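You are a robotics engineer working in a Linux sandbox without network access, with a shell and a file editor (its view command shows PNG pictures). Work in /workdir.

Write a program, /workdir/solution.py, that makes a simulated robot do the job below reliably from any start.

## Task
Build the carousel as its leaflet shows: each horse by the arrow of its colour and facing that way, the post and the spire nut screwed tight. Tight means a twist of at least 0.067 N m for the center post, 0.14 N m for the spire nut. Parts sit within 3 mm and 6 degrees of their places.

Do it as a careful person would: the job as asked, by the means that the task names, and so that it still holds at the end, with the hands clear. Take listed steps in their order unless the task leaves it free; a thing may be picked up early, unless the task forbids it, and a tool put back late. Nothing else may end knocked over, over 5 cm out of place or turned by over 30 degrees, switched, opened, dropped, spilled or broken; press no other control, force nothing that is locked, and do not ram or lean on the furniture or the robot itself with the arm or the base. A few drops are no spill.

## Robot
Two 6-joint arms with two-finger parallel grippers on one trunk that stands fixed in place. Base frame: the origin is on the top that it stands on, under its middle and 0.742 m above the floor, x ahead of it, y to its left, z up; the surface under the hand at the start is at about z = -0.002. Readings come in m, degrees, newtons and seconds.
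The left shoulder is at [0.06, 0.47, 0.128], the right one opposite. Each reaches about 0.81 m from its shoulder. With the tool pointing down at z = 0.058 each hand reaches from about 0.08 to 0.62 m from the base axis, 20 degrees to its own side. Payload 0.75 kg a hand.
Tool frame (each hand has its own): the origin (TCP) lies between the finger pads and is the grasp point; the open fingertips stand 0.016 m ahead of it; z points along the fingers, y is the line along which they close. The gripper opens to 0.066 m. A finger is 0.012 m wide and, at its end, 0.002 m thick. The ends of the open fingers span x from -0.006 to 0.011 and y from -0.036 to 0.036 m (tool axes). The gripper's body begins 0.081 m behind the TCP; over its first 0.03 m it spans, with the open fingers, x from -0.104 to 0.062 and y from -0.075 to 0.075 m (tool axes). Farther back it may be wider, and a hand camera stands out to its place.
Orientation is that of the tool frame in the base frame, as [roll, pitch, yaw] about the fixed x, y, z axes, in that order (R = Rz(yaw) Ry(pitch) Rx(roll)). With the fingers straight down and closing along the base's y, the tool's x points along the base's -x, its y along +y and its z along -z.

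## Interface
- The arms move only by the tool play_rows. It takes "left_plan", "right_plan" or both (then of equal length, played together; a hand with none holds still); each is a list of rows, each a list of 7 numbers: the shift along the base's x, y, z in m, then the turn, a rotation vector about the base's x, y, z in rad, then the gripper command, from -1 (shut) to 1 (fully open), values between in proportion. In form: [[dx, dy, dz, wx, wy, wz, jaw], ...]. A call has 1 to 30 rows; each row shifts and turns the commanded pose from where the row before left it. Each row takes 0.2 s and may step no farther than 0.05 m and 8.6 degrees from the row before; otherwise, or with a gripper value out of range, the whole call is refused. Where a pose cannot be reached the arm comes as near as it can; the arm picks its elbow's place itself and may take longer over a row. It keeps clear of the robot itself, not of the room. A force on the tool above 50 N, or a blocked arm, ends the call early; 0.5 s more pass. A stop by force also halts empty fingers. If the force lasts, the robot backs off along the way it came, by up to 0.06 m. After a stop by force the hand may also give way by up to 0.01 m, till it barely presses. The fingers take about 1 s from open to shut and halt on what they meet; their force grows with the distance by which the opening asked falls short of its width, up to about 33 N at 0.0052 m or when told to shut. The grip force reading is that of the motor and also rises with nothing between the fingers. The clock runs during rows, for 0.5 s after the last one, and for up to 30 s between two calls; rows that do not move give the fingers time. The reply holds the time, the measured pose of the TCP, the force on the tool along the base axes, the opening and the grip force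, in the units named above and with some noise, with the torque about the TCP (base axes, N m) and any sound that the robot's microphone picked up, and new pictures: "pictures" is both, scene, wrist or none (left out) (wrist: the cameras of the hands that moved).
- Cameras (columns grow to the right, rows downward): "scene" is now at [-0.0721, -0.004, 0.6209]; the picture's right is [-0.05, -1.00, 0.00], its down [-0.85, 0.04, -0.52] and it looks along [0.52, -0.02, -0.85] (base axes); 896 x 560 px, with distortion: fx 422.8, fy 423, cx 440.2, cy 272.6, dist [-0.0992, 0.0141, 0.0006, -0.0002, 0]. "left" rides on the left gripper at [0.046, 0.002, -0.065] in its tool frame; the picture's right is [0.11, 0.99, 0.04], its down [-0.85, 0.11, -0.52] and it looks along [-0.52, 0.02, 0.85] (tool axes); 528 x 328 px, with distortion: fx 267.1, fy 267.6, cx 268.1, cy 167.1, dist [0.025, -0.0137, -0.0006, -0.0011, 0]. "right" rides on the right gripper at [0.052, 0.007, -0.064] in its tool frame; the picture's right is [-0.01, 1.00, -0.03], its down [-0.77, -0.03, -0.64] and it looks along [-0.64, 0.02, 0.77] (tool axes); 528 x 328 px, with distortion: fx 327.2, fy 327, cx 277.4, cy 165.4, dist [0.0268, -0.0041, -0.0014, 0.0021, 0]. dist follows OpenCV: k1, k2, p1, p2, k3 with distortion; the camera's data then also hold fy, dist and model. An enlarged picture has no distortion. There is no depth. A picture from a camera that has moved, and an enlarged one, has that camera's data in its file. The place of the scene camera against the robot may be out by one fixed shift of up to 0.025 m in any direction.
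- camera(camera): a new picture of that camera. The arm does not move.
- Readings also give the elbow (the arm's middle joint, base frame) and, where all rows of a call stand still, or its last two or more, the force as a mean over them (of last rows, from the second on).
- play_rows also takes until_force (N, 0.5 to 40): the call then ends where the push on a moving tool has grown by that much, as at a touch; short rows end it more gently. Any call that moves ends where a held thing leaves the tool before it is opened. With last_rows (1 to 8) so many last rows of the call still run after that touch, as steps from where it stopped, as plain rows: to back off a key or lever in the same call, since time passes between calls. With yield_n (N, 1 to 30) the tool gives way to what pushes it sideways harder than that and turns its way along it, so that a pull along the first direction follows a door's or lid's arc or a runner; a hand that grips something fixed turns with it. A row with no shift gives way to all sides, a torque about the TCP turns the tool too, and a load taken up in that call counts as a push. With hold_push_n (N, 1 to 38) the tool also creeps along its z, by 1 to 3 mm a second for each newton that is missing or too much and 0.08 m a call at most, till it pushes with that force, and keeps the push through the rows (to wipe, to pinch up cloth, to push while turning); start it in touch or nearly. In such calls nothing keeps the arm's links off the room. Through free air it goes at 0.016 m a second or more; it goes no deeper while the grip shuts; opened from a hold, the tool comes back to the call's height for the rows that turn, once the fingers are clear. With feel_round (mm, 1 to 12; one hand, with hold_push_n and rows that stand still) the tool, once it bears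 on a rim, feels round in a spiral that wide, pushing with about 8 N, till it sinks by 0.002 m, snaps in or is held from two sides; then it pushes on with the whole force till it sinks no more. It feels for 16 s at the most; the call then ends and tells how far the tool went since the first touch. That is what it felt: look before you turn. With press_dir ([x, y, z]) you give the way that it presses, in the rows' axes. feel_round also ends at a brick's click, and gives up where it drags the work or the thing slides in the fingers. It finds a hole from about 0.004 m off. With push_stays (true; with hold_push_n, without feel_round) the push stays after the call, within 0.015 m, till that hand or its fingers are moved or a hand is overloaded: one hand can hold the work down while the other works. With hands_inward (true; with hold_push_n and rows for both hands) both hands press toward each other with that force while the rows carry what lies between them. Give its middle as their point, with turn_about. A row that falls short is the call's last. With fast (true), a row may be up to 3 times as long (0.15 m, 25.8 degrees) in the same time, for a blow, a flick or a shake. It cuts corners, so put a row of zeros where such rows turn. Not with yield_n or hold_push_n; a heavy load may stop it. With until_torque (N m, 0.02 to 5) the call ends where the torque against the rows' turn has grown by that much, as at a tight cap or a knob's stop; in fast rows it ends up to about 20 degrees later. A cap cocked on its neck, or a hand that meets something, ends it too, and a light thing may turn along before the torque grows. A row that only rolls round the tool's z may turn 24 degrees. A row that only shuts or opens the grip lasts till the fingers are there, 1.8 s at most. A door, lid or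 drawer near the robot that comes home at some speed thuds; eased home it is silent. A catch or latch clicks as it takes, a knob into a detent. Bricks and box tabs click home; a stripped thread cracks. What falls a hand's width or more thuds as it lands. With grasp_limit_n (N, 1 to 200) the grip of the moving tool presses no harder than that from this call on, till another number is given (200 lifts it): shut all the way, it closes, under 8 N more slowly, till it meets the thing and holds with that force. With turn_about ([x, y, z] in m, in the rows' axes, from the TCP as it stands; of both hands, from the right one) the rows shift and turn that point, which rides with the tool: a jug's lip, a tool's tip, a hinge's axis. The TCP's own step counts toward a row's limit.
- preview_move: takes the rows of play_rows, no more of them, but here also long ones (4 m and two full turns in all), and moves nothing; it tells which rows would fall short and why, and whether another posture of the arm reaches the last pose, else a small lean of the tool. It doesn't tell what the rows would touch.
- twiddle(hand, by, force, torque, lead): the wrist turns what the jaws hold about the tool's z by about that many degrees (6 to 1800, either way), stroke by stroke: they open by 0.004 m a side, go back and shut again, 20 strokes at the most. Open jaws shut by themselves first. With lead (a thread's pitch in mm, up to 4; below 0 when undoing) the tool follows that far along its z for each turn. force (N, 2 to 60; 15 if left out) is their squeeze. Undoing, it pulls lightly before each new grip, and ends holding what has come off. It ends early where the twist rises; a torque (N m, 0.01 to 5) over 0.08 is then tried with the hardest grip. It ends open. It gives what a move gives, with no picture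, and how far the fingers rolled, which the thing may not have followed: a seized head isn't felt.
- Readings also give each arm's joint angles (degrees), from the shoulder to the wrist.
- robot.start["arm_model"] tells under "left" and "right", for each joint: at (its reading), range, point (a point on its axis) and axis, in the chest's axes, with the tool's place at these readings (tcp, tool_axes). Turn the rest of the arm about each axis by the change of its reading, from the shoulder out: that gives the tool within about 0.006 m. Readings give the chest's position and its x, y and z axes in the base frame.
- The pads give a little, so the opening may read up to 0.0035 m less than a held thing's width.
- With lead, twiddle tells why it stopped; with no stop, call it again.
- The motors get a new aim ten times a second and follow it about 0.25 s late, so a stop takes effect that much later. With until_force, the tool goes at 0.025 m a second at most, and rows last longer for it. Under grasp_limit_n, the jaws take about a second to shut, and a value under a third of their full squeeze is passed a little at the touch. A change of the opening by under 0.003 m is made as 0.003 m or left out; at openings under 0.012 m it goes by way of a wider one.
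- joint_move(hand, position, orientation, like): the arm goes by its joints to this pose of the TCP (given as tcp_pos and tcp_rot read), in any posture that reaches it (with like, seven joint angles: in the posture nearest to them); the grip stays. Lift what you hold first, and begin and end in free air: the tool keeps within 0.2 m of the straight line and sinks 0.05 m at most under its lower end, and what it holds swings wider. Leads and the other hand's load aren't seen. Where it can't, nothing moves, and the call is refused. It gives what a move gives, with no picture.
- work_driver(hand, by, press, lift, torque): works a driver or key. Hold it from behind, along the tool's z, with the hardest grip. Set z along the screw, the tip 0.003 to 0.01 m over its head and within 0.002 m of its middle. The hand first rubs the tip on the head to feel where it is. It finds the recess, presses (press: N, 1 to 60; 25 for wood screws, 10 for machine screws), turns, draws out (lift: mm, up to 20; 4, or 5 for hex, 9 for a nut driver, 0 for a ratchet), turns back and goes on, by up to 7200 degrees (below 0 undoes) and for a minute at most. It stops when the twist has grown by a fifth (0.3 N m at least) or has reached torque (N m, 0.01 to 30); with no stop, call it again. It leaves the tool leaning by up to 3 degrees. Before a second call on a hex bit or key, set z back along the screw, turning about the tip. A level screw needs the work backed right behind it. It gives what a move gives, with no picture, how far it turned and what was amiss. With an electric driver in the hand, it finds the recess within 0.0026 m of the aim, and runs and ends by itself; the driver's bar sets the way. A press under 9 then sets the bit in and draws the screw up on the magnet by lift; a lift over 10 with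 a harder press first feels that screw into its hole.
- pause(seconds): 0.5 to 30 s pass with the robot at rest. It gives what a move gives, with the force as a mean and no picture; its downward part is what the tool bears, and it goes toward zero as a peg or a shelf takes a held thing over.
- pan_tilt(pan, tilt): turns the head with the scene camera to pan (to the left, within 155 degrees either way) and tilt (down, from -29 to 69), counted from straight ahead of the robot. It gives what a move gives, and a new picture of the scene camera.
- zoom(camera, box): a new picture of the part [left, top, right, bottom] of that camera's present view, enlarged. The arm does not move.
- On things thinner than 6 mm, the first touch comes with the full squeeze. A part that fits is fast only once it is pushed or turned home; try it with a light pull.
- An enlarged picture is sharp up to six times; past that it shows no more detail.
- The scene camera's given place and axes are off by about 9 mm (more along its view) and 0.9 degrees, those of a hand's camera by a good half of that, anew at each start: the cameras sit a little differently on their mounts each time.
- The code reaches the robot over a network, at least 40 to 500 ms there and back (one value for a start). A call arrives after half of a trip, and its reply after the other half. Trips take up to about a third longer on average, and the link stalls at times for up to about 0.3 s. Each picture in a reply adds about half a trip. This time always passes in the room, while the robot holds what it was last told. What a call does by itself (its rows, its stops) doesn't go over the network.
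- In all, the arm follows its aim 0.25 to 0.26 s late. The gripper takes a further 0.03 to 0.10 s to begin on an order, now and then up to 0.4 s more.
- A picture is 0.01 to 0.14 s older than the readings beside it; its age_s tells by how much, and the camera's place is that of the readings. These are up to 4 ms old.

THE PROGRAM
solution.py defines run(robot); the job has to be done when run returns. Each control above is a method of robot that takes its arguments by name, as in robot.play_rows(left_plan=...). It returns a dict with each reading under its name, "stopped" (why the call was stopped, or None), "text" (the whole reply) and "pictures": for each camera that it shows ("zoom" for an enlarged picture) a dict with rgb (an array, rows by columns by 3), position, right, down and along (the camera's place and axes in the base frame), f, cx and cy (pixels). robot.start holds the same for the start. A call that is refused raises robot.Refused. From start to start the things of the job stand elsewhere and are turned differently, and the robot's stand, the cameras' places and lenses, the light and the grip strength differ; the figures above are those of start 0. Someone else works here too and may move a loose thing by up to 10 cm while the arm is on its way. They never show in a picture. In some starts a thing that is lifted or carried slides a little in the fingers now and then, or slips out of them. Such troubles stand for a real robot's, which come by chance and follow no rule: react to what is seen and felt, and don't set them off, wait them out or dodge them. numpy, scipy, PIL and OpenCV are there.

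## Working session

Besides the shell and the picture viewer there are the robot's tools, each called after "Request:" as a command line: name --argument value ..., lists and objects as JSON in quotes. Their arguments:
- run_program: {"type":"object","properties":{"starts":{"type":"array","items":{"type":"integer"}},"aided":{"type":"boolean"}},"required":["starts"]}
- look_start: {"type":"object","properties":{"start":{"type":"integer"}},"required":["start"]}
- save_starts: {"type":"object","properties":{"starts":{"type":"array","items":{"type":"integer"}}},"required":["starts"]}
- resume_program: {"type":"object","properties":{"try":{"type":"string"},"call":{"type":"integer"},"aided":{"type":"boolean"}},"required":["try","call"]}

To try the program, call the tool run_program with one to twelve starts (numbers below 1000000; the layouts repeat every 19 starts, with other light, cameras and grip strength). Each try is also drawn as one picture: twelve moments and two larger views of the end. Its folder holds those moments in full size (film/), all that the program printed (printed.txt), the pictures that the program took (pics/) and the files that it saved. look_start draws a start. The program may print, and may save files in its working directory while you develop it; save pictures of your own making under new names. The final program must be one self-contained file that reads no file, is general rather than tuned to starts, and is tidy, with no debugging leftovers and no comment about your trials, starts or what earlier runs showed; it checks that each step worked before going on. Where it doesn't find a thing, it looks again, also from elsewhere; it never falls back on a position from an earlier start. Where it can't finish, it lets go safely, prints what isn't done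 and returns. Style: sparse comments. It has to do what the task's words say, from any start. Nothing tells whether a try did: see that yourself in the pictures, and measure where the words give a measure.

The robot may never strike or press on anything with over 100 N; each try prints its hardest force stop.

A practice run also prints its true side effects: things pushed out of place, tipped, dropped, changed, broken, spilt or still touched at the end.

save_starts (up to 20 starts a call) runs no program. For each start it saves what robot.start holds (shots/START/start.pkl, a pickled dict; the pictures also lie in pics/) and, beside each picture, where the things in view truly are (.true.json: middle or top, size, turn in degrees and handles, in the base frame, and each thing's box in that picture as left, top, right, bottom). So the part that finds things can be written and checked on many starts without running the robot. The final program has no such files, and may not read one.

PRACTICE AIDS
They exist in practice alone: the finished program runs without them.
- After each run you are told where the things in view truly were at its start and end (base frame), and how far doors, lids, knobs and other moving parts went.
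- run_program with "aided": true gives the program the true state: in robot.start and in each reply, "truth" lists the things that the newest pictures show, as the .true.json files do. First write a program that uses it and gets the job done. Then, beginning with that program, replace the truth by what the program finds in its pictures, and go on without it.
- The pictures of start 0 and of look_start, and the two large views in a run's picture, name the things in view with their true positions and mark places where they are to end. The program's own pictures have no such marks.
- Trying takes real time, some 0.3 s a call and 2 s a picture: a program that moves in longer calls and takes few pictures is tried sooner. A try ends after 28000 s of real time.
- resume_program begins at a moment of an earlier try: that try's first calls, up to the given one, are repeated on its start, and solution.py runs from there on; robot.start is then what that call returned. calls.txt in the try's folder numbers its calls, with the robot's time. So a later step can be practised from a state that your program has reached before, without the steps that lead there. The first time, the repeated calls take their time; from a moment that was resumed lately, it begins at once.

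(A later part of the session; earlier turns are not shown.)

```bash
cd /workdir && cat src/f_*.py src/g_*.py src/h_*.py
```

```text
# ---------------------------------------------------------------- an arm

class Arm:
    """Moves in true joint angles. The readings differ from them, and each joint hangs on its aim like on a spring."""
    OPEN = 66 * MM
    SPRING = np.array([1.85, 2.4, 4.4, .6, 1.7, .18]) / DEG
    FRICTION = np.array([.35, 1.4, 1.3, .11, .37, .05])
    SAG = np.array([0, .15, .12, .6, .5, 0]) * DEG
    JITTER = np.array([.08, .16, .3, .12, .2, .17]) * DEG

    def __init__(self, robot, side):
        self.robot, self.side = robot, side
        self.kin = Kinematics(robot.start, side)
        self.errors = np.zeros((3, 6))  # of the camera's mount, of the joints' zeros, and their sag
        self.aim, self.doubt = np.zeros(6), 1e6
        self.note(robot.start)
        self.find_aim()
        self.bracket = inv(self.kin.fk(self.read)) @ View(robot.start["pictures"][side]).told
        heavy = np.array([0, 1, 1, 0, 0, 0])
        self.drags = np.c_[self.FRICTION, .15 * heavy, -.1 * heavy, np.zeros(6)]
        self.drag_doubts = np.array([np.diag([.3 * f, .05 * h, .05 * h, .1 * f]) ** 2 for f, h in zip(self.FRICTION, heavy)])
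        self.opening = self.OPEN
        self.load = self.grasp = None

    def note(self, reply):
        self.reply = reply
        self.read = self.kin.joints(reply, self.side)
        self.gap = reply[self.side + "_finger_gap"]
        wrench = np.r_[reply.get(self.side + "_mean force", reply[self.side + "_force"]), reply[self.side + "_torque"]]
        self.torques = -wrench @ self.kin.jacobian(self.read, -self.kin.hand * Z)

    def find_aim(self):
        """In free air the torques tell where the aim has drifted to."""
        surprise = self.read + self.torques / self.SPRING - self.aim
        self.doubt += max(np.mean((surprise / self.JITTER) ** 2) - 4, 0)
        self.doubt /= self.doubt + 1
        self.aim = self.aim + self.doubt * surprise

    def true(self, read):
        return read + self.errors[1] + self.errors[2] * self.kin.weight(read)

    def reading(self, q):
        read = q - self.errors[1]
        for _ in range(2):
            read = read + q - self.true(read)
        return read

    @property
    def q(self):
        return self.true(self.read)

    @property
    def T(self):
        return self.kin.fk(self.q)

    @property
    def mount(self):
        return nudged(self.bracket, self.errors[0])

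    def solve(self, T, margin=5 * DEG):
        """True joint angles for a pose that keep off the limits, the stretched elbow and the straight wrist."""
        q = self.kin.ik(T)
        if q is None:
            return None
        low, high = self.kin.limits.T.copy()
        low[2], low[4] = self.kin.bend + 8 * DEG + margin, 12 * DEG + margin
        both = np.array([q, q - self.errors[1]])
        return q if np.all((both > low + margin) & (both < high - margin)) else None

    def command(self, aim):
        return self.kin.fk(aim - self.SAG * self.kin.weight(aim))

    def send(self, aims, **options):
        """Play one row for each aim."""
        jaw = float(np.clip(2 * self.opening / self.OPEN - 1, -1, 1))
        rows, at = [], self.command(self.aim)
        for aim in aims:
            to = self.command(aim)
            step = offset(at, to)
            count = int(max(norm(step[:3]) / .049, norm(step[3:]) / (8.5 * DEG))) + 1
            if np.abs(step[:3]).max() < .08 * MM and np.abs(step[3:]).max() < .02 * DEG:
                step, to = 0 * step, at  # too short to be played, so it goes into the next row
            rows += [(step / count).tolist() + [jaw]] * count
            at = to
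        self.doubt += .15 + (np.abs(aims[-1] - self.aim)[:5].max() / (6 * DEG)) ** 2
        self.aim = aims[-1]
        for part in np.array_split(rows, (len(rows) + 29) // 30):
            reply = self.robot.play_rows(**{self.side + "_plan": part.tolist()}, **options)
            if reply["stopped"]:
                break
        self.note(reply)
        if reply["stopped"]:
            self.aim, self.doubt = self.read + self.torques / self.SPRING, 1e3
            raise Mishap(f"the {self.side} arm was {reply['stopped']}")

    def drag_terms(self, read, way):
        weight = self.kin.weight(read)
        return np.c_[way, way * np.abs(weight), weight, np.ones(6)]

    def drag(self, read, way):
        """The torques that it takes to move the joints that way through free air."""
        torques = np.sum(self.drag_terms(read, way) * self.drags, 1)
        return torques + self.load.kind.weight * self.kin.jacobian(read, 0 * Z)[2] if self.load else torques

    def learn_drag(self, way, moved):
        self.drag_doubts[:, 3, 3] += (self.FRICTION * (.03 + .1 * min(norm(moved), 1))) ** 2
        surprise = self.torques - self.drag(self.read, way)
        for j in np.flatnonzero((np.abs(way) > .6) & (way * moved > 2 * self.JITTER)):
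            h, P = self.drag_terms(self.read, way)[j], self.drag_doubts[j]
            gain = P @ h / (h @ P @ h + (.2 * self.FRICTION[j]) ** 2)
            self.drags[j] += gain * surprise[j]
            P -= np.outer(gain, h @ P)

    def lead(self, path):
        """Aims that draw the joints along a path against their friction, and the way that each moves at the end."""
        want = np.array([self.read] + [self.reading(q) for q in path])
        slack = (self.drag(self.read, np.ones(6)) - self.drag(self.read, np.zeros(6))) / self.SPRING
        needed = np.tanh(np.ptp(want, axis=0) / (.5 * self.JITTER))
        aims = []
        for a, b in zip(want, want[1:]):
            shaken = .65 * self.JITTER * np.log(np.minimum(len(want), 1 + self.JITTER / (np.abs(b - a) + 1e-9)))
            way = np.sign(b - a) * needed * np.clip(1 - shaken / slack, 0, 1)  # the jitter helps a slow joint along
            aims += [q + self.drag(q, way) / self.SPRING for q in ([b] if aims else [a, b])]
        return aims, way

    def follow(self, path, free=True):
        """Run through joint angles, a row each."""
        start = self.read
        aims, way = self.lead(path)
        self.send(aims + 2 * aims[-1:])
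        if self.load and self.gap < self.load.kind.width * Shape.mm / 3:
            raise Mishap(f"the {self.load.name} has left the fingers")
        if free:
            self.find_aim()
            self.learn_drag(way, self.read - start)

    def press(self, point, force, poses):
        """Go through some poses while a point of the hand presses straight down. Returns the twist on the last joint."""
        levers, path = -self.kin.jacobian(self.q, point)[2], [self.q] + self.path(poses)
        aims, way = self.lead(path)
        for aim, q in zip(aims, map(self.reading, [self.q] + path)):
            aim[1] = q[1] + self.drag(q, np.ones(6))[1] / self.SPRING[1]
            aim += force * levers / self.SPRING
        twists = []
        while len(twists) < 1 + 3 * any(twist > .1 for twist in twists):
            self.send(aims[-1:] if twists else aims + aims[-1:])
            twists.append(self.torques[5] - .7 * way[5] * self.FRICTION[5])
        return np.mean(twists)

    def sweep(self, corners):
        """Go straight in joint space from corner to corner, easing in and out."""
        path, a = [], self.q
        for b in corners:
            poses = [self.kin.fk(q) for q in [a] + between(a, b, 6)]
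            steps = np.array([offset(A, B) for A, B in zip(poses, poses[1:])])
            rows = int(6 * max(norm(steps[:, :3]).max() / .032, norm(steps[:, 3:]).max() / (5.5 * DEG))) + 3
            path += [a + (b - a) * t * t * (3 - 2 * t) for t in between(0, 1, rows)]
            a = b
        self.follow(path)

    def path(self, poses):
        path = [self.solve(T, 0) for T in poses]
        if any(q is None for q in path):
            raise Mishap(f"the {self.side} arm can't reach on")
        return path

    def glide(self, T, pace=6 * MM, free=True):
        """Go along a straight line, by pace each row."""
        A = self.T
        step = offset(A, T)
        rows = int(max(norm(step[:3]), .08 * norm(step[3:])) / pace) + 1
        self.follow(self.path([nudged(A, step * t) for t in between(0, 1, rows)]), free)

    def settle(self, T, point, across, along, tries=6):
        """Edge a point of the hand up to where it is in pose T, to within so much across and along the vertical."""
        for _ in range(tries):
            miss = apply(T, point) - apply(self.T, point)
            if norm(miss[:2]) < across and abs(miss[2]) < along:
                return
            self.glide(T, 2 * MM)

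    def grip(self, opening, force=200):
        self.opening = opening
        self.send([self.aim] * 2, grasp_limit_n=force)


# ---------------------------------------------------------------- keeping clear

def box(low, high):
    return pose(p=np.add(low, high) / 2), np.subtract(high, low) / 2, False


def can(radius, low, high):
    return pose(p=(0, 0, (low + high) / 2)), np.array([radius, radius, (high - low) / 2]), True


def rod(a, b, radius):
    return pose(rot(swing(Z, b - a)), (a + b) / 2), np.array([radius, radius, norm(b - a) / 2]), True


def stood(hull, T, mm):
    """The solids of a hull that is given in millimetres, at a pose."""
    return [(T @ pose(A[:3, :3], A[:3, 3] * mm), half * mm, is_round) for A, half, is_round in hull]


def balls_of(solids):
    """Balls (x, y, z, radius) that about cover the outside of some solids."""
    balls = []
    for T, half, is_round in solids:
        r = half.min()
        xs, ys, zs = (np.linspace(r - h, h - r, int(np.ceil((h - r) / max(.6 * r, 4 * MM) - .2)) + 1) for h in half)
        if is_round:
            turns = np.linspace(0, 2 * np.pi, min(3 * len(xs) - 2, 24), endpoint=False)
            points = [xs[-1] * heading(a) + z * Z for a in turns for z in zs]
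        else:
            points = list(itertools.product(xs, ys, zs))
        balls += [[*p, r] for p in apply(T, points)]
    return np.array(balls)


class Solids:
    """Boxes and cylinders on a table."""

    def __init__(self, solids, floor=-1.):
        self.axes = np.stack([T[:3, :3].T for T, _, _ in solids], -1)
        self.origin = np.stack([T[:3, 3] @ T[:3, :3] for T, _, _ in solids], -1)[:, None]
        self.half = np.stack([half for _, half, _ in solids], -1)[:, None]
        self.round = np.array([is_round for _, _, is_round in solids])
        self.floor = floor

    def distances(self, P, which=slice(None)):
        x, y, z = np.abs(P @ self.axes[..., which] - self.origin[..., which])
        is_round = self.round[which]
        d = np.array([np.where(is_round, np.sqrt(x * x + y * y), x), np.where(is_round, 0, y), z]) - self.half[..., which]
        return np.sqrt(np.sum(np.maximum(d, 0) ** 2, 0)) + np.minimum(d.max(0), 0)

    def gap(self, P, radii, enough=.06):
        middle = P.mean(0)
        near = self.distances(middle[None])[0] < (norm(P - middle) + radii).max() + enough
        d = self.distances(P, near).min(1, initial=1.)
        return min((np.minimum(d, P[:, 2] - self.floor) - radii).min(), enough)

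    def block(self, P, eye):
        """Which points have a solid on their line of sight, short of the camera's own housing."""
        start = P @ self.axes - self.origin
        along = unit(eye - P) @ self.axes + 1e-9
        sides = np.array([(-self.half - start) / along, (self.half - start) / along])
        enter, leave = sides.min(0), sides.max(0)
        a, b = np.sum(along[:2] ** 2, 0), np.sum(along[:2] * start[:2], 0)
        spread = b * b - a * (np.sum(start[:2] ** 2, 0) - self.half[0] ** 2)
        chord = np.where(self.round, np.sign(spread) * np.sqrt(np.abs(spread)) / a, np.inf)
        enter = np.maximum(np.maximum(enter.max(0), -b / a - chord), MM)
        leave = np.minimum(np.minimum(leave.min(0), -b / a + chord), norm(eye - P)[:, None] - .025)
        return np.any(enter < leave, 1)


def finger_balls():
    balls = []
    for z in (15, 11, 7, 2, -4, -11, -19, -28, -39, -52, -68):
        wide, r = np.interp(z, [-55, 16], [30, 6]), np.interp(z, [-55, 16], [13.5, 1])
        balls += [(x, r, z, r) for x in np.linspace(r - wide, wide - r, 4)]
    return np.array(balls) * MM


FINGER = finger_balls()
HAND = [box((-26, -77, -110), (22, 77, -79)), box((-114, -26, -160), (-56, 26, -96)),
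        box((-60, -30, -170), (30, 30, -108)), box((20, -9, -94), (68, 15, -68))]
HAND_BALLS = balls_of(stood(HAND, np.eye(4), MM)) + [0, 0, 0, 3 * MM]
MAST = [can(.065, 0, .05), rod(np.array([.01, 0, 0]), np.array([-.055, 0, .35]), .03)]
HEAD = [rod(np.array([-.055, 0, .35]), np.array([-.1, 0, .6]), .03), box((-.17, -.07, .55), (-.03, .07, .68))]


def pedestal(arm):
    return stood([can(75, -130, 20), box((-200, -105, -130), (105, 105, -118)), box((-200, -60, -130), (0, 60, -60))],
                 pose(p=arm.kin.shoulder), MM)


class Space:
    """The room that one arm has, with its fingers at some opening and perhaps a load (balls in the tool frame)."""

    def __init__(self, arm, solids, opening, load=None):
        self.arm, self.solids = arm, solids
        finger = FINGER + [0, opening / 2, 0, 0]
        self.balls = np.vstack([HAND_BALLS, finger, finger * [1, -1, 1, 1]] + ([] if load is None else [load]))

    def gaps(self, q):
        """The gap at the fingertips, and that at all the rest."""
        tips = self.balls[:, 2] > -12 * MM
        P = apply(self.arm.kin.fk(q), self.balls[tips, :3])
        return self.solids.gap(P, self.balls[tips, 3], .01), self.gap(q, ~tips)

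    def gap(self, q, which=slice(None)):
        shoulder = self.arm.kin.shoulder
        elbow, wrist, T = self.arm.kin.chain(q)
        P, radii = apply(T, self.balls[which, :3]), self.balls[which, 3]
        links = np.array(between(shoulder, elbow, 6)[1:] + between(elbow, wrist, 7))
        gap = min(self.solids.gap(P, radii), self.solids.gap(links, .048))
        if norm(P - shoulder).min() < .3:
            gap = min(gap, Solids(pedestal(self.arm) + [rod(shoulder, elbow, .045)]).gap(P, radii))
        return min(gap, .1 * max(80 * DEG - q[4], 165 * DEG - abs(q[5])))  # the hand's bracket by the forearm

    def passes(self, a, b, margin):
        """Whether the straight way in joint space is free. Its ends may be nearer to things than the margin."""
        length = np.abs(b - a) @ [.5, .5, .4, .25, .25, .12] + 1e-6
        first, last = self.gap(a), self.gap(b)
        s = 0.
        while s < length:
            gap = self.gap(a + (b - a) * s / length)
            if gap < min(margin, first - 2 * MM + .04 * s, last - 2 * MM + .04 * (length - s)):
                return False
            s += max(gap, 8 * MM)
        return True

    def route(self, a, b, margin):
        """Corners of a free way from a to b, or None."""
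        if self.passes(a, b, margin):
            return [b]
        random = np.random.default_rng(0)
        spread = np.array([.25, .3, .3, .2, .3, .3])
        low, high = self.arm.kin.limits.T + [[12 * DEG], [-12 * DEG]]
        low[[2, 4]] = 35 * DEG, 25 * DEG
        nodes, free = [a, b], {(0, 1): False}
        for wide in (.4, .8, 1.5):
            for t in np.tile([0, 0, .25, .5, .75, 1, 1], 4):
                q = np.clip(a + (b - a) * t + wide * (spread * random.normal(size=6) - [0, .4, 0, 0, 0, 0]), low, high)
                if self.gap(q) > margin:
                    nodes.append(q)
            lengths = norm((np.array(nodes)[:, None] - nodes) * [1, 1, .8, .4, .4, .3]) + .15
            while True:
                for (i, j), ok in free.items():
                    lengths[i, j] = lengths[j, i] = lengths[i, j] * ok
                before = dijkstra(lengths, indices=1, return_predecessors=True)[1]
                if before[0] < 0:
                    break
                way = [0]
                while way[-1] != 1:
                    way.append(before[way[-1]])
                for leg in map(tuple, map(sorted, zip(way, way[1:]))):
                    if leg not in free:
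                        free[leg] = self.passes(nodes[leg[0]], nodes[leg[1]], margin)
                    if not free[leg]:
                        break
                else:
                    return [nodes[i] for i in way[1:]]
        return None


# ---------------------------------------------------------------- the kit

COLOURS = ["black", "pink", "green", "white", "blue", "yellow"]
HORSES = [colour + " horse" for colour in ("green", "pink", "black", "yellow", "blue", "white")]
THINGS = ["base", "disc", "canopy", "rack", *HORSES, "holder", "post", "drum", "collar", "nut"]
ARROW = [(60, -16), (66, -16), (66, 4), (70, 4), (63, 18), (56, 4), (60, 4)]
SLOT = [(49.65, -5.3), (54.2, -5.3), (54.2, 5.3), (49.65, 5.3)]
MARKS = [placed(Outline(c, 2.5), pose(rz(i * 60 * DEG))) for i in range(6) for c in (ARROW, SLOT)]
PLATFORM = Shape(Lathe([(75.35, -11), (75.35, 0), (0, 0)]), *MARKS)
ARROWS = Shape(*MARKS)
PLINTH = Lathe([(0, -59), (78, -59), (78, -16), (0, -16)], 8., (), rough=1.5)
POST = Shape(Lathe([(0, 0), (8.1, 0), (8.1, 30), (8.1, 102), (6.3, 104), (3, 104), (3, 161), (2.8, 161.1), (2.8, 171),
                    (2, 172.3), (0, 172.3)], 1.5, (1, 5, 9)))
DRUM = Shape(Lathe([(0, 0), (8.8, 0), (19.4, 0), (19.4, 103), (8.8, 103), (0, 103)],
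                   lines=[(19.5, z) for z in (5.2, 11.2, 91.8, 97.8)], rough=.2))
DISC = Shape(Lathe([(0, 0), (77.4, 0), (77.4, 16.1), (11.2, 16.1), (11.2, 33.8), (3.6, 33.8), (0, 33.8)], 1.5, rough=.2))
CANOPY = Shape(Lathe([(0, 0), (72.3, 0), (12, 31.9), (12, 44), (3.6, 44), (0, 44)], 1.5, rough=.2))
COLLAR = Shape(Lathe([(0, 0), (4.5, 0), (13.7, 0), (14.2, 1.2), (14.2, 11.1), (13.7, 12.3), (4.5, 12.3), (0, 12.3)],
                     1.2, (1, 2, 5, 6), rough=.2))
NUT = Shape(Lathe([(0, 0), (3.4, 0), (11.7, 0), (11.7, 11.4), (6.4, 15), (9.7, 21), (9.5, 23.6), (3.8, 29), (1, 37.3),
                   (0, 37.3)], 1., (1, 2, 3, 6), rough=.25))
HORSE = Shape(
    Block((-4.9, -1.9, -10), (4.9, 1.9, 1), 1.), Block((-7.9, -4.9, 0), (7.9, 4.9, 3), 1.),
    Lathe([(0, 3), (2, 3), (2, 39), (2, 52), (2, 86.8), (0, 86.8)], 1.5, ()),
    limb((-6, 45.4), (4.6, 45.2), (6.8, 6.8), rings=(1, 2), rough=.4),
    limb((-6, 45.5), (-17.7, 46.3), (6.1, 5.2, 3.8, 1.5)), limb((4.6, 45.3), (15.3, 45.5), (6.1, 5.9, 4.8, 1.8)),
    limb((10.5, 48.5), (16.5, 63), (4.3, 2.6)), limb((18.3, 62.3), (24.8, 55.5), (2.6, 1.8)),
    limb((6, 50.7), (15, 65.7), (.5, 1.7, 1.7, .8)), limb((-16, 48.7), (-21, 48.8), (1.3, 1.4)),
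    limb((-21.3, 49), (-23.2, 35.5), (1.3, 1.8, .7)),
    *[limb(a, b, radii, y) for y in (-3.8, 3.8) for a, b, radii in (
        ((10, 42.5), (18.5, 39), (2.6, 2)), ((18, 39), (16.4, 28.8), (1.6, 1.1)),
        ((-11.5, 43.5), (-13, 34.5), (2.8, 2)), ((-13, 34.5), (-19 - y / 2, 25), (1.6, 1.1)))])


TIP = Lathe([(0, 135), (3, 135), (3, 161), (2.8, 161.1), (2.8, 171), (2, 172.3), (0, 172.3)], .6, (5,))
RACK = Shape(Block((-138.5, -30.8, 0), (138.5, 30.8, 18.3), 4., .5))
HOLDER = Shape(Block((-30.7, -30.7, 0), (30.7, 30.7, 30.8), 2., .5))
SLANT = pose(ry(29 * DEG))
LEAFLET = Shape(placed(Block((0, -212, 0), (2, 212, 300)), SLANT))


class Kind:
    """A kind of thing. It can rest on the table in some poses, and looks the same after a share of a turn, or any (0).

    A part is gripped across a width, with the fingertips at a height and a way past its axis."""

    def __init__(self, shape, hull, tints, symmetry=0., rests=(pose(),), grip=(0, 0, 0), weight=.1):
        self.shape, self.hull, self.tints, self.rests, self.weight = shape, hull, tints.split(), rests, weight
        self.symmetry, self.is_round = symmetry, not symmetry
        self.width, self.tips, self.past = grip
        self.top = max(T[2, 3] + half[2] for T, half, _ in hull)

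    @property
    def opening(self):
        return self.width * Shape.mm + 12 * MM

    def fills(self, gap):
        return abs(gap + MM - self.width * Shape.mm) < 2 * MM + .07 * gap


def lying(turn, height):
    return pose(rot(turn * DEG), height * Z)


KINDS = {
    "base": Kind(PLATFORM, [can(81, -59, -11), can(76, -11, 0), can(4, 0, 12),
                            rod(70 * heading(-30 * DEG) - 30 * Z, 98 * heading(-30 * DEG) - 30 * Z, 16)],
                 "wood red", 1 / 6, [pose(p=59 * Z)]),
    "leaflet": Kind(LEAFLET, [(SLANT @ pose(p=(22, 0, 155)), np.array([32, 240, 175]), False)], "cream", 1),
    "rack": Kind(RACK, [box((-139, -31, 0), (139, 31, 18.3))], "wood", 1 / 2),
    "holder": Kind(HOLDER, [box((-31, -31, 0), (31, 31, 31))], "wood", 1 / 4),
    "post": Kind(POST, [can(8.2, 0, 104), can(3.2, 104, 173)], "brass", 0, [pose(), lying(90 * Y, 8.1)], (16.2, 87, 10), 1.5),
    "horse": Kind(HORSE, [box((-25, -7, 24), (21, 7, 53)), box((10, -4, 53), (27, 4, 67)), can(2.2, 3, 87),
                          box((-8, -5, -10), (8, 5, 3))], "brass red", 1, [lying(88 * X, 5), lying(-88 * X, 5)], (4, 70, 9)),
    "drum": Kind(DRUM, [can(19.6, 0, 103)], "cream brass", 0, [pose(), lying(90 * Y, 19.4)], (38.8, 86, 9), .5),
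    "disc": Kind(DISC, [can(77.5, 0, 16), can(11.3, 16, 34)], "cream", grip=(22.4, 19.5, 9), weight=.8),
    "canopy": Kind(CANOPY, [can(72.5 - 7.5 * i, max(4 * i - 3, 0), 4 * i + 1) for i in range(8)] + [can(12, 29, 44)],
                   "red pink cream", grip=(23.5, 33.5, 6), weight=.5),
    "collar": Kind(COLLAR, [can(14.3, 0, 12.3)], "teal", 0, [pose(), lying(90 * Y, 14.2)], (28, 2.5, 5)),
    "nut": Kind(NUT, [can(11.8, 0, 12), can(9.7, 12, 27), can(3, 27, 37.3)], "brass", 0, [lying(99 * Y, 11.7), pose()],
                (23.2, 2.5, 5), .3)}


class Grasp:
    """A tool pose T in the frame of a part, whose axis crosses the tool's at the pinch. Going back clears the part."""

    def __init__(self, kind, azimuth, lean, roll):
        steep = lean < 55 * DEG
        past = kind.past if steep else min(kind.past, 3.5 + kind.width / 8)
        rise = max(past * np.cos(lean), past * np.sin(lean) / 3) + 6 * np.sin(lean)
        self.pinch = (16 - past) * MM * Z
        self.T = leaning((kind.tips * Shape.mm + rise * MM) * Z, azimuth, lean, roll) @ pose(p=-self.pinch)
        self.back = pose(p=-np.clip(steep * (kind.top - kind.tips) * Shape.mm / np.cos(lean) + .02, .045, .12) * Z)


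class Thing:
    """Something on the table. Its pose follows the hand or the other thing that carries it."""

    def __init__(self, name):
        self.name, self.kind = name, KINDS[name.split()[-1]]
        self.carrier, self.local = None, np.eye(4)
        self.found = False
        self.sunk = 0.  # how far it must be lifted to come free
        self.headed = []  # where it may have ended up after it was taken

    @property
    def T(self):
        return self.carrier.T @ self.local if self.carrier else self.local

    @T.setter
    def T(self, T):
        self.local = inv(self.carrier.T) @ T if self.carrier else T

    def pass_to(self, carrier, sunk=0.):
        T = self.T
        self.carrier, self.sunk = carrier, sunk
        self.T = T

    def solids(self, T=None):
        return stood(self.kind.hull, self.T if T is None else T, Shape.mm)

    def belief(self, shift, lift, tilt, yaw):
        """How firmly its pose is known. A round thing's turn about its own axis stays as it is."""
        H = stiffness([shift, shift, lift], [tilt, tilt, yaw])
        H[3:, 3:] += 1e8 * self.kind.is_round * np.outer(self.T[:3, 2], self.T[:3, 2])
        return H

    def points(self):
        """Points that span it."""
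        return np.vstack([apply(A, np.vstack([np.diag(half), -np.diag(half)])) for A, half, _ in self.solids()])


class Place:
    """Where a part rests on a holder, or on the table. The part comes free that many millimetres higher up.

    Its fit gets close at the height of entry. The marks are a shape, in the holder's frame, that shows the place."""

    def __init__(self, holder, local, free=0, entry=None, marks=None, marked=()):
        self.holder, self.local = holder, local
        self.free, self.entry = free * Shape.mm, (free if entry is None else entry) * Shape.mm
        self.marks, self.marked = marks or holder and holder.kind.shape, [holder, *marked]

    @property
    def T(self):
        return self.holder.T @ pose(self.local[:3, :3], self.local[:3, 3] * Shape.mm) if self.holder else self.local

    def holds(self, part, slack=2.5 * MM):
        miss = offset(self.T, part.T)
        turn = norm(swing(self.T[:3, 2], part.T[:3, 2]) if part.kind.is_round else miss[3:])
        return part.carrier is self.holder and norm(miss[:2]) < 2.5 * MM and abs(miss[2]) < slack and turn < 5 * DEG


STACK = {"drum": 0, "disc": 91.4, "canopy": 108.2, "collar": 152.3, "nut": 164.3}
ROD_TOP = 172.3
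```

```bash
cd /workdir && cat src/i_*.py src/j_*.py
```

```text
# ---------------------------------------------------------------- the robot among the things

def aimed(eye, at, roll=0):
    """The pose of a camera that looks at a point."""
    along = unit(at - eye)
    right = unit(np.cross(along, Z))
    return pose(np.column_stack([right, np.cross(along, right), along]) @ rz(roll), eye)


def leaning(p, azimuth, lean, roll=0):
    """A tool pose with the wrist leaning toward an azimuth. Without roll, the camera is on that side too."""
    return pose(rz(azimuth) @ ry(np.pi + lean) @ rz(np.pi + roll), p)


class Bench:
    def __init__(self, robot):
        self.robot = robot
        self.arms = [Arm(robot, side) for side in ("left", "right")]
        for arm, other in zip(self.arms, self.arms[::-1]):
            arm.camera, arm.other = Camera(robot, arm.side, arm), other
        self.scene = Camera(robot, "scene")
        self.things = {name: Thing(name) for name in THINGS}
        self.leaflet = Thing("leaflet")
        self.arrows = dict(zip(COLOURS, range(6)))
        self.table, self.outline, self.fences = -.004, None, []
        self.calibrated = False

    def standing(self, without=()):
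        return [t for t in [*self.things.values(), self.leaflet] if t.found and t not in without and t.carrier not in self.arms]

    def slot(self, index, turn=0):
        return Place(self.things["base"], pose(rz(index * 60 * DEG)) @ pose(rz(np.pi / 2 + turn), 51.93 * X), 10)

    def home(self, part, short=0):
        """A part's place on the carousel, or so many millimetres short of it."""
        base, post = self.things["base"], self.things["post"]
        if part is post:
            return Place(base, pose(p=short * Z), 12 - short)
        if part.name not in STACK:
            return self.slot(self.arrows[part.name.split()[0]])
        if part.name == "drum":
            return Place(base, pose(), ROD_TOP, 104, POST, [post])
        below, height = self.things[list(STACK)[list(STACK).index(part.name) - 1]], STACK[part.name] + short
        at = pose(p=[*below.local[:2, 3] / Shape.mm, STACK[below.name]])
        marks = Shape(TIP, *[placed(piece, at) for piece in below.kind.shape.pieces])
        return Place(base, pose(p=height * Z), ROD_TOP - height, None, marks, [post, below])

    def seats(self, part):
        """The free slots or holes that take a part."""
        seats, rack, holder = [], self.things["rack"], self.things["holder"]
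        if part.name == "post":
            seats = [Place(holder, pose(p=6 * Z), 25)]
        elif part.name.endswith("horse"):
            for i, turn in itertools.product(range(6), (0, np.pi)):
                seats += [Place(rack, pose(rz(np.pi / 2 + turn), (46.1 * (i - 2.5), 0, 18.3)), 10), self.slot(i, turn)]
        taken = [t.T[:3, 3] for t in self.standing() if t.kind is part.kind]
        return [s for s in seats if s.holder.found and all(norm(s.T[:3, 3] - p) > .012 for p in taken)]

    def inland(self, P):
        """How far points lie inside the table's outline."""
        inward = unit(np.roll(self.outline, -1, 0) - self.outline)[:, ::-1] * [-1, 1]
        return np.min(P[..., :2] @ inward.T - np.sum(self.outline * inward, 1), -1)

    def limbs(self, arm, q=None):
        elbow, wrist, T = arm.kin.chain(arm.q if q is None else q)
        y = arm.gap / 2 / MM
        fingers = [box((-x, min(s * y, s * (y + t)), low), (x, max(s * y, s * (y + t)), high)) for s in (-1, 1)
                   for x, t, low, high in ((9, 5, 6, 17), (13, 9, -6, 6), (20, 16, -28, -6), (30, 27, -81, -28))]
        body = [(A, half + 3, False) for A, half, _ in HAND]
        return stood(body + fingers, T, MM) + [rod(arm.kin.shoulder, elbow, .05), rod(elbow, wrist, .045),
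                                               rod(wrist - .04 * T[:3, 2], wrist + .04 * T[:3, 2], .04),
                                               rod(elbow - .05 * Z, elbow + .05 * Z, .05)]

    def clutter(self, without=()):
        return MAST + [s for t in self.standing(without) for s in t.solids()]

    def space(self, arm, without=(), alone=False, besides=()):
        solids = self.clutter(without) + HEAD + self.fences + pedestal(arm.other) + list(besides)
        if not alone:
            solids += self.limbs(arm.other) + (arm.other.load.solids() if arm.other.load else [])
        load = balls_of(arm.load.solids(inv(arm.T) @ arm.load.T)) if arm.load else None
        return Space(arm, Solids(solids, self.table + .09 * (not self.calibrated)), arm.gap, load)

    def travel(self, arm, q, margin=.025):
        """Go to some joint angles round everything, if need be after getting the other arm out of the way."""
        for part in (1, 1, .4):
            space = self.space(arm)
            if space.gap(q) >= min(margin * part, self.space(arm, alone=True).gap(q)):
                corners = space.route(arm.q, q, margin * part)
                if corners:
                    return arm.sweep(corners)
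            if norm(q - self.rest(arm)) > .1:
                self.park(arm.other)
        raise Mishap(f"the {arm.side} arm has no free way")

    def rest(self, arm):
        return arm.kin.ik(leaning(arm.kin.shoulder * [1, 1.05, 1] + [.23, 0, .2], np.pi, 20 * DEG))

    def parked(self, arm):
        return norm(arm.q - self.rest(arm)) < .15

    def park(self, arm):
        if not self.parked(arm):
            self.travel(arm, self.rest(arm))

    def masks(self, arm, q, P):
        """How much of some points an arm would hide from the head."""
        return Solids(self.limbs(arm, q)).block(P, self.scene.T[:3, 3]).mean()

    def screen(self, without=()):
        """A test for points that the arms or the things hide in a view."""
        solids = Solids(self.clutter(without) + [s for arm in self.arms for s in self.limbs(arm) + pedestal(arm)]
                        + [s for arm in self.arms if arm.load and arm.load not in without for s in arm.load.solids()])
        return lambda P, view: solids.block(P, view.eye)

    def spun(self, low, high):
        """Whether the base has turned on the table, by an angle between these degrees. If so, its pose follows."""
        base = self.things["base"]
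        middle, belief, screen = base.T[:3, 3], base.belief(3 * MM, .01 * MM, 1e-4, .5), self.screen([base])
        view = self.scene.shot(middle, .095)
        still, other = (seek(ARROWS, base.T, view, belief, 5 * MM, MM, spin(base.T, middle, turns * DEG), screen, 2)
                        for turns in (np.arange(-2, 3), np.arange(low, high)))
        trace("  spun", other, float(still.share), offset(base.T, other.T)[5] / DEG)
        plain = other.share > max(still.share + .15, .55) and other.support > 20
        base.T = other.T if plain else base.T
        return plain

    def vantage(self, arm, points, rises, distances, cost=None, without=(), besides=()):
        """Joint angles from which the hand's camera sees the points, clear of everything and of some more solids."""
        points = np.reshape(points, (-1, 3))
        at, unmount, options = points.mean(0), inv(arm.mount), []
        for azimuth, (i, rise), (k, far), roll in itertools.product(
                np.arange(0, 360, 15) * DEG, enumerate(rises), enumerate(distances), np.arange(90, 271, 45) * DEG):
            way = heading(azimuth) * np.cos(rise * DEG) + Z * np.sin(rise * DEG)
            q = arm.solve(aimed(at + far * way, at, roll) @ unmount, 8 * DEG)
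            if q is not None and abs(q[3]) < 100 * DEG:
                options.append((.3 * (i + k) + .2 * norm(q[[3, 5]]) + (cost(way) if cost else 0), q, at + far * way))
        space = self.space(arm, besides=besides)
        screens = Solids(self.clutter(without) + self.limbs(arm.other) + list(besides))
        best = None
        for price, q, eye in sorted(options, key=lambda o: o[0]):
            if best and price > best[0]:
                break
            price += 4 * screens.block(points, eye).mean()
            if (not best or price < best[0]) and space.gap(q) > .025:
                best = price, q


# ---------------------------------------------------------------- calibration on the platform's marks

def slopes(f, x):
    r = f(x)
    return r, np.array([(f(x + 1e-6 * e) - r) / 1e-6 for e in np.eye(len(x))]).T


class Calibration:
    """Finds the arms' errors, the base's place and the kit's size from hand pictures of the platform."""
    SPREAD = np.r_[.03, .03, .006, .1, .04, np.tile(np.r_[[.006] * 3, [.01] * 3, [2 * DEG] * 3, [4 * DEG] * 3,
                                                          [.1 * DEG] * 2, [.4 * DEG] * 4], 2)]

    def __init__(self, bench):
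        self.bench, self.base = bench, bench.things["base"]
        self.guess = self.base.T
        self.x = np.zeros(41)
        self.x[4] = Shape.mm / MM - 1
        self.info = np.diag(self.SPREAD ** -2.)
        self.sightings = []

    def columns(self, arm):
        return np.r_[0:5, np.arange(18) + 5 + 18 * self.bench.arms.index(arm)]

    def place(self, x):
        return nudged(self.guess, np.r_[x[:3], 0, 0, x[3]])

    def misfit(self, arm, read, seen):
        """How far a sighting lies from the base's place, and how that changes with the unknowns."""
        weight = arm.kin.weight(read)

        def miss(x):
            camera = arm.kin.fk(read + x[11:17] + x[17:] * weight) @ nudged(arm.bracket, x[5:11])
            return offset(self.place(x), camera @ pose(seen[:3, :3], seen[:3, 3] * (1 + x[4])))

        J = np.zeros((6, 41))
        r, J[:, self.columns(arm)] = slopes(miss, self.x[self.columns(arm)])
        return r, J

    def sighting(self, camera, T):
        seen = inv(camera) @ T
        return pose(seen[:3, :3], seen[:3, 3] * MM / Shape.mm)

    def weights(self, camera, spread):
        lever = np.eye(6)
        lever[:3, 3:] = np.cross(np.eye(3), self.base.T[:3, 3] - camera[:3, 3]).T
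        return np.linalg.inv(spread + lever @ np.linalg.inv(stiffness(.25 * MM, .06 * DEG)) @ lever.T)

    def solve(self):
        H = np.diag(self.SPREAD ** -2.)
        g = H @ self.x
        self.strains = []
        for arm, read, seen, W in self.sightings:
            r, J = self.misfit(arm, read, seen)
            self.strains.append(r @ W @ r)
            W = W / np.sqrt(1 + r @ W @ r / 30)
            H, g = H + J.T @ W @ J, g + J.T @ W @ r
        self.x, self.info = self.x - np.linalg.solve(H, g), H
        for arm in self.bench.arms:
            arm.errors = self.x[self.columns(arm)[5:]].reshape(3, 6)
        self.base.T, Shape.mm = self.place(self.x), MM * (1 + self.x[4])

    def viewpoints(self, arm, count=60):
        random, space, middle = np.random.default_rng(1), self.bench.space(arm, alone=True), self.base.T[:3, 3]
        found = []
        for _ in range(6000):
            azimuth, roll, rise, far = random.uniform([-np.pi, -np.pi, .6, .2], [np.pi, np.pi, 1.5, .42])
            camera = aimed(middle + far * (heading(azimuth) * np.cos(rise) + Z * np.sin(rise)), middle, roll)
            q = arm.solve(camera @ inv(arm.mount), 10 * DEG)
            if q is not None and abs(q[3]) < 70 * DEG and space.gap(q) > .055:
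                J = self.misfit(arm, q, self.sighting(camera, self.base.T))[1]
                found.append((q, J.T @ self.weights(camera, np.linalg.inv(stiffness(.2 * MM, .15 * DEG))) @ J))
                if len(found) == count:
                    break
        return found

    def watch(self, arm):
        """Take one picture of the platform and learn from it. Returns whether it showed the platform."""
        camera, T = arm.camera.T, self.base.T
        J = self.misfit(arm, arm.read, self.sighting(camera, T))[1]
        spread = np.sqrt(np.diag(J @ np.linalg.solve(self.info, J.T)))
        shift, turn = spread[:3].max() + MM, spread[3:].max() + .01
        view = arm.camera.shot(T[:3, 3], .08 + 2.5 * shift)
        ray = unit(T[:3, 3] - view.eye)
        variants = [nudged(T, np.r_[min(a * shift, .02) * ray, b * turn * ray]) for a in (-1, 0, 1) for b in (-1, 0, 1)]
        fit = seek(PLATFORM, T, view, stiffness(3 * shift, 3 * turn), 2.5 * shift, min(2 * MM, shift / 2), variants,
                   self.bench.screen([self.base]))
        trace("cal", arm.side, fit, shift * 1000, offset(T, fit.T) * 1000)
        if fit.share < .5 or fit.support < 120:
            return False
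        self.sightings.append((arm, arm.read, self.sighting(camera, fit.T), self.weights(camera, fit.spread)))
        for _ in range(2):
            self.solve()
        return True

    def run(self, arm, count=9):
        choices, good = self.viewpoints(arm), 0
        for _ in range(min(2 * count, len(choices))):
            gains = [np.linalg.slogdet(self.info + H)[1] - .5 * norm(q - arm.q) for q, H in choices]
            self.bench.travel(arm, choices.pop(int(np.argmax(gains)))[0], .05)
            good += self.watch(arm)
            if good == count:
                return
        raise Mishap(f"the {arm.side} hand's camera doesn't find the platform")
```

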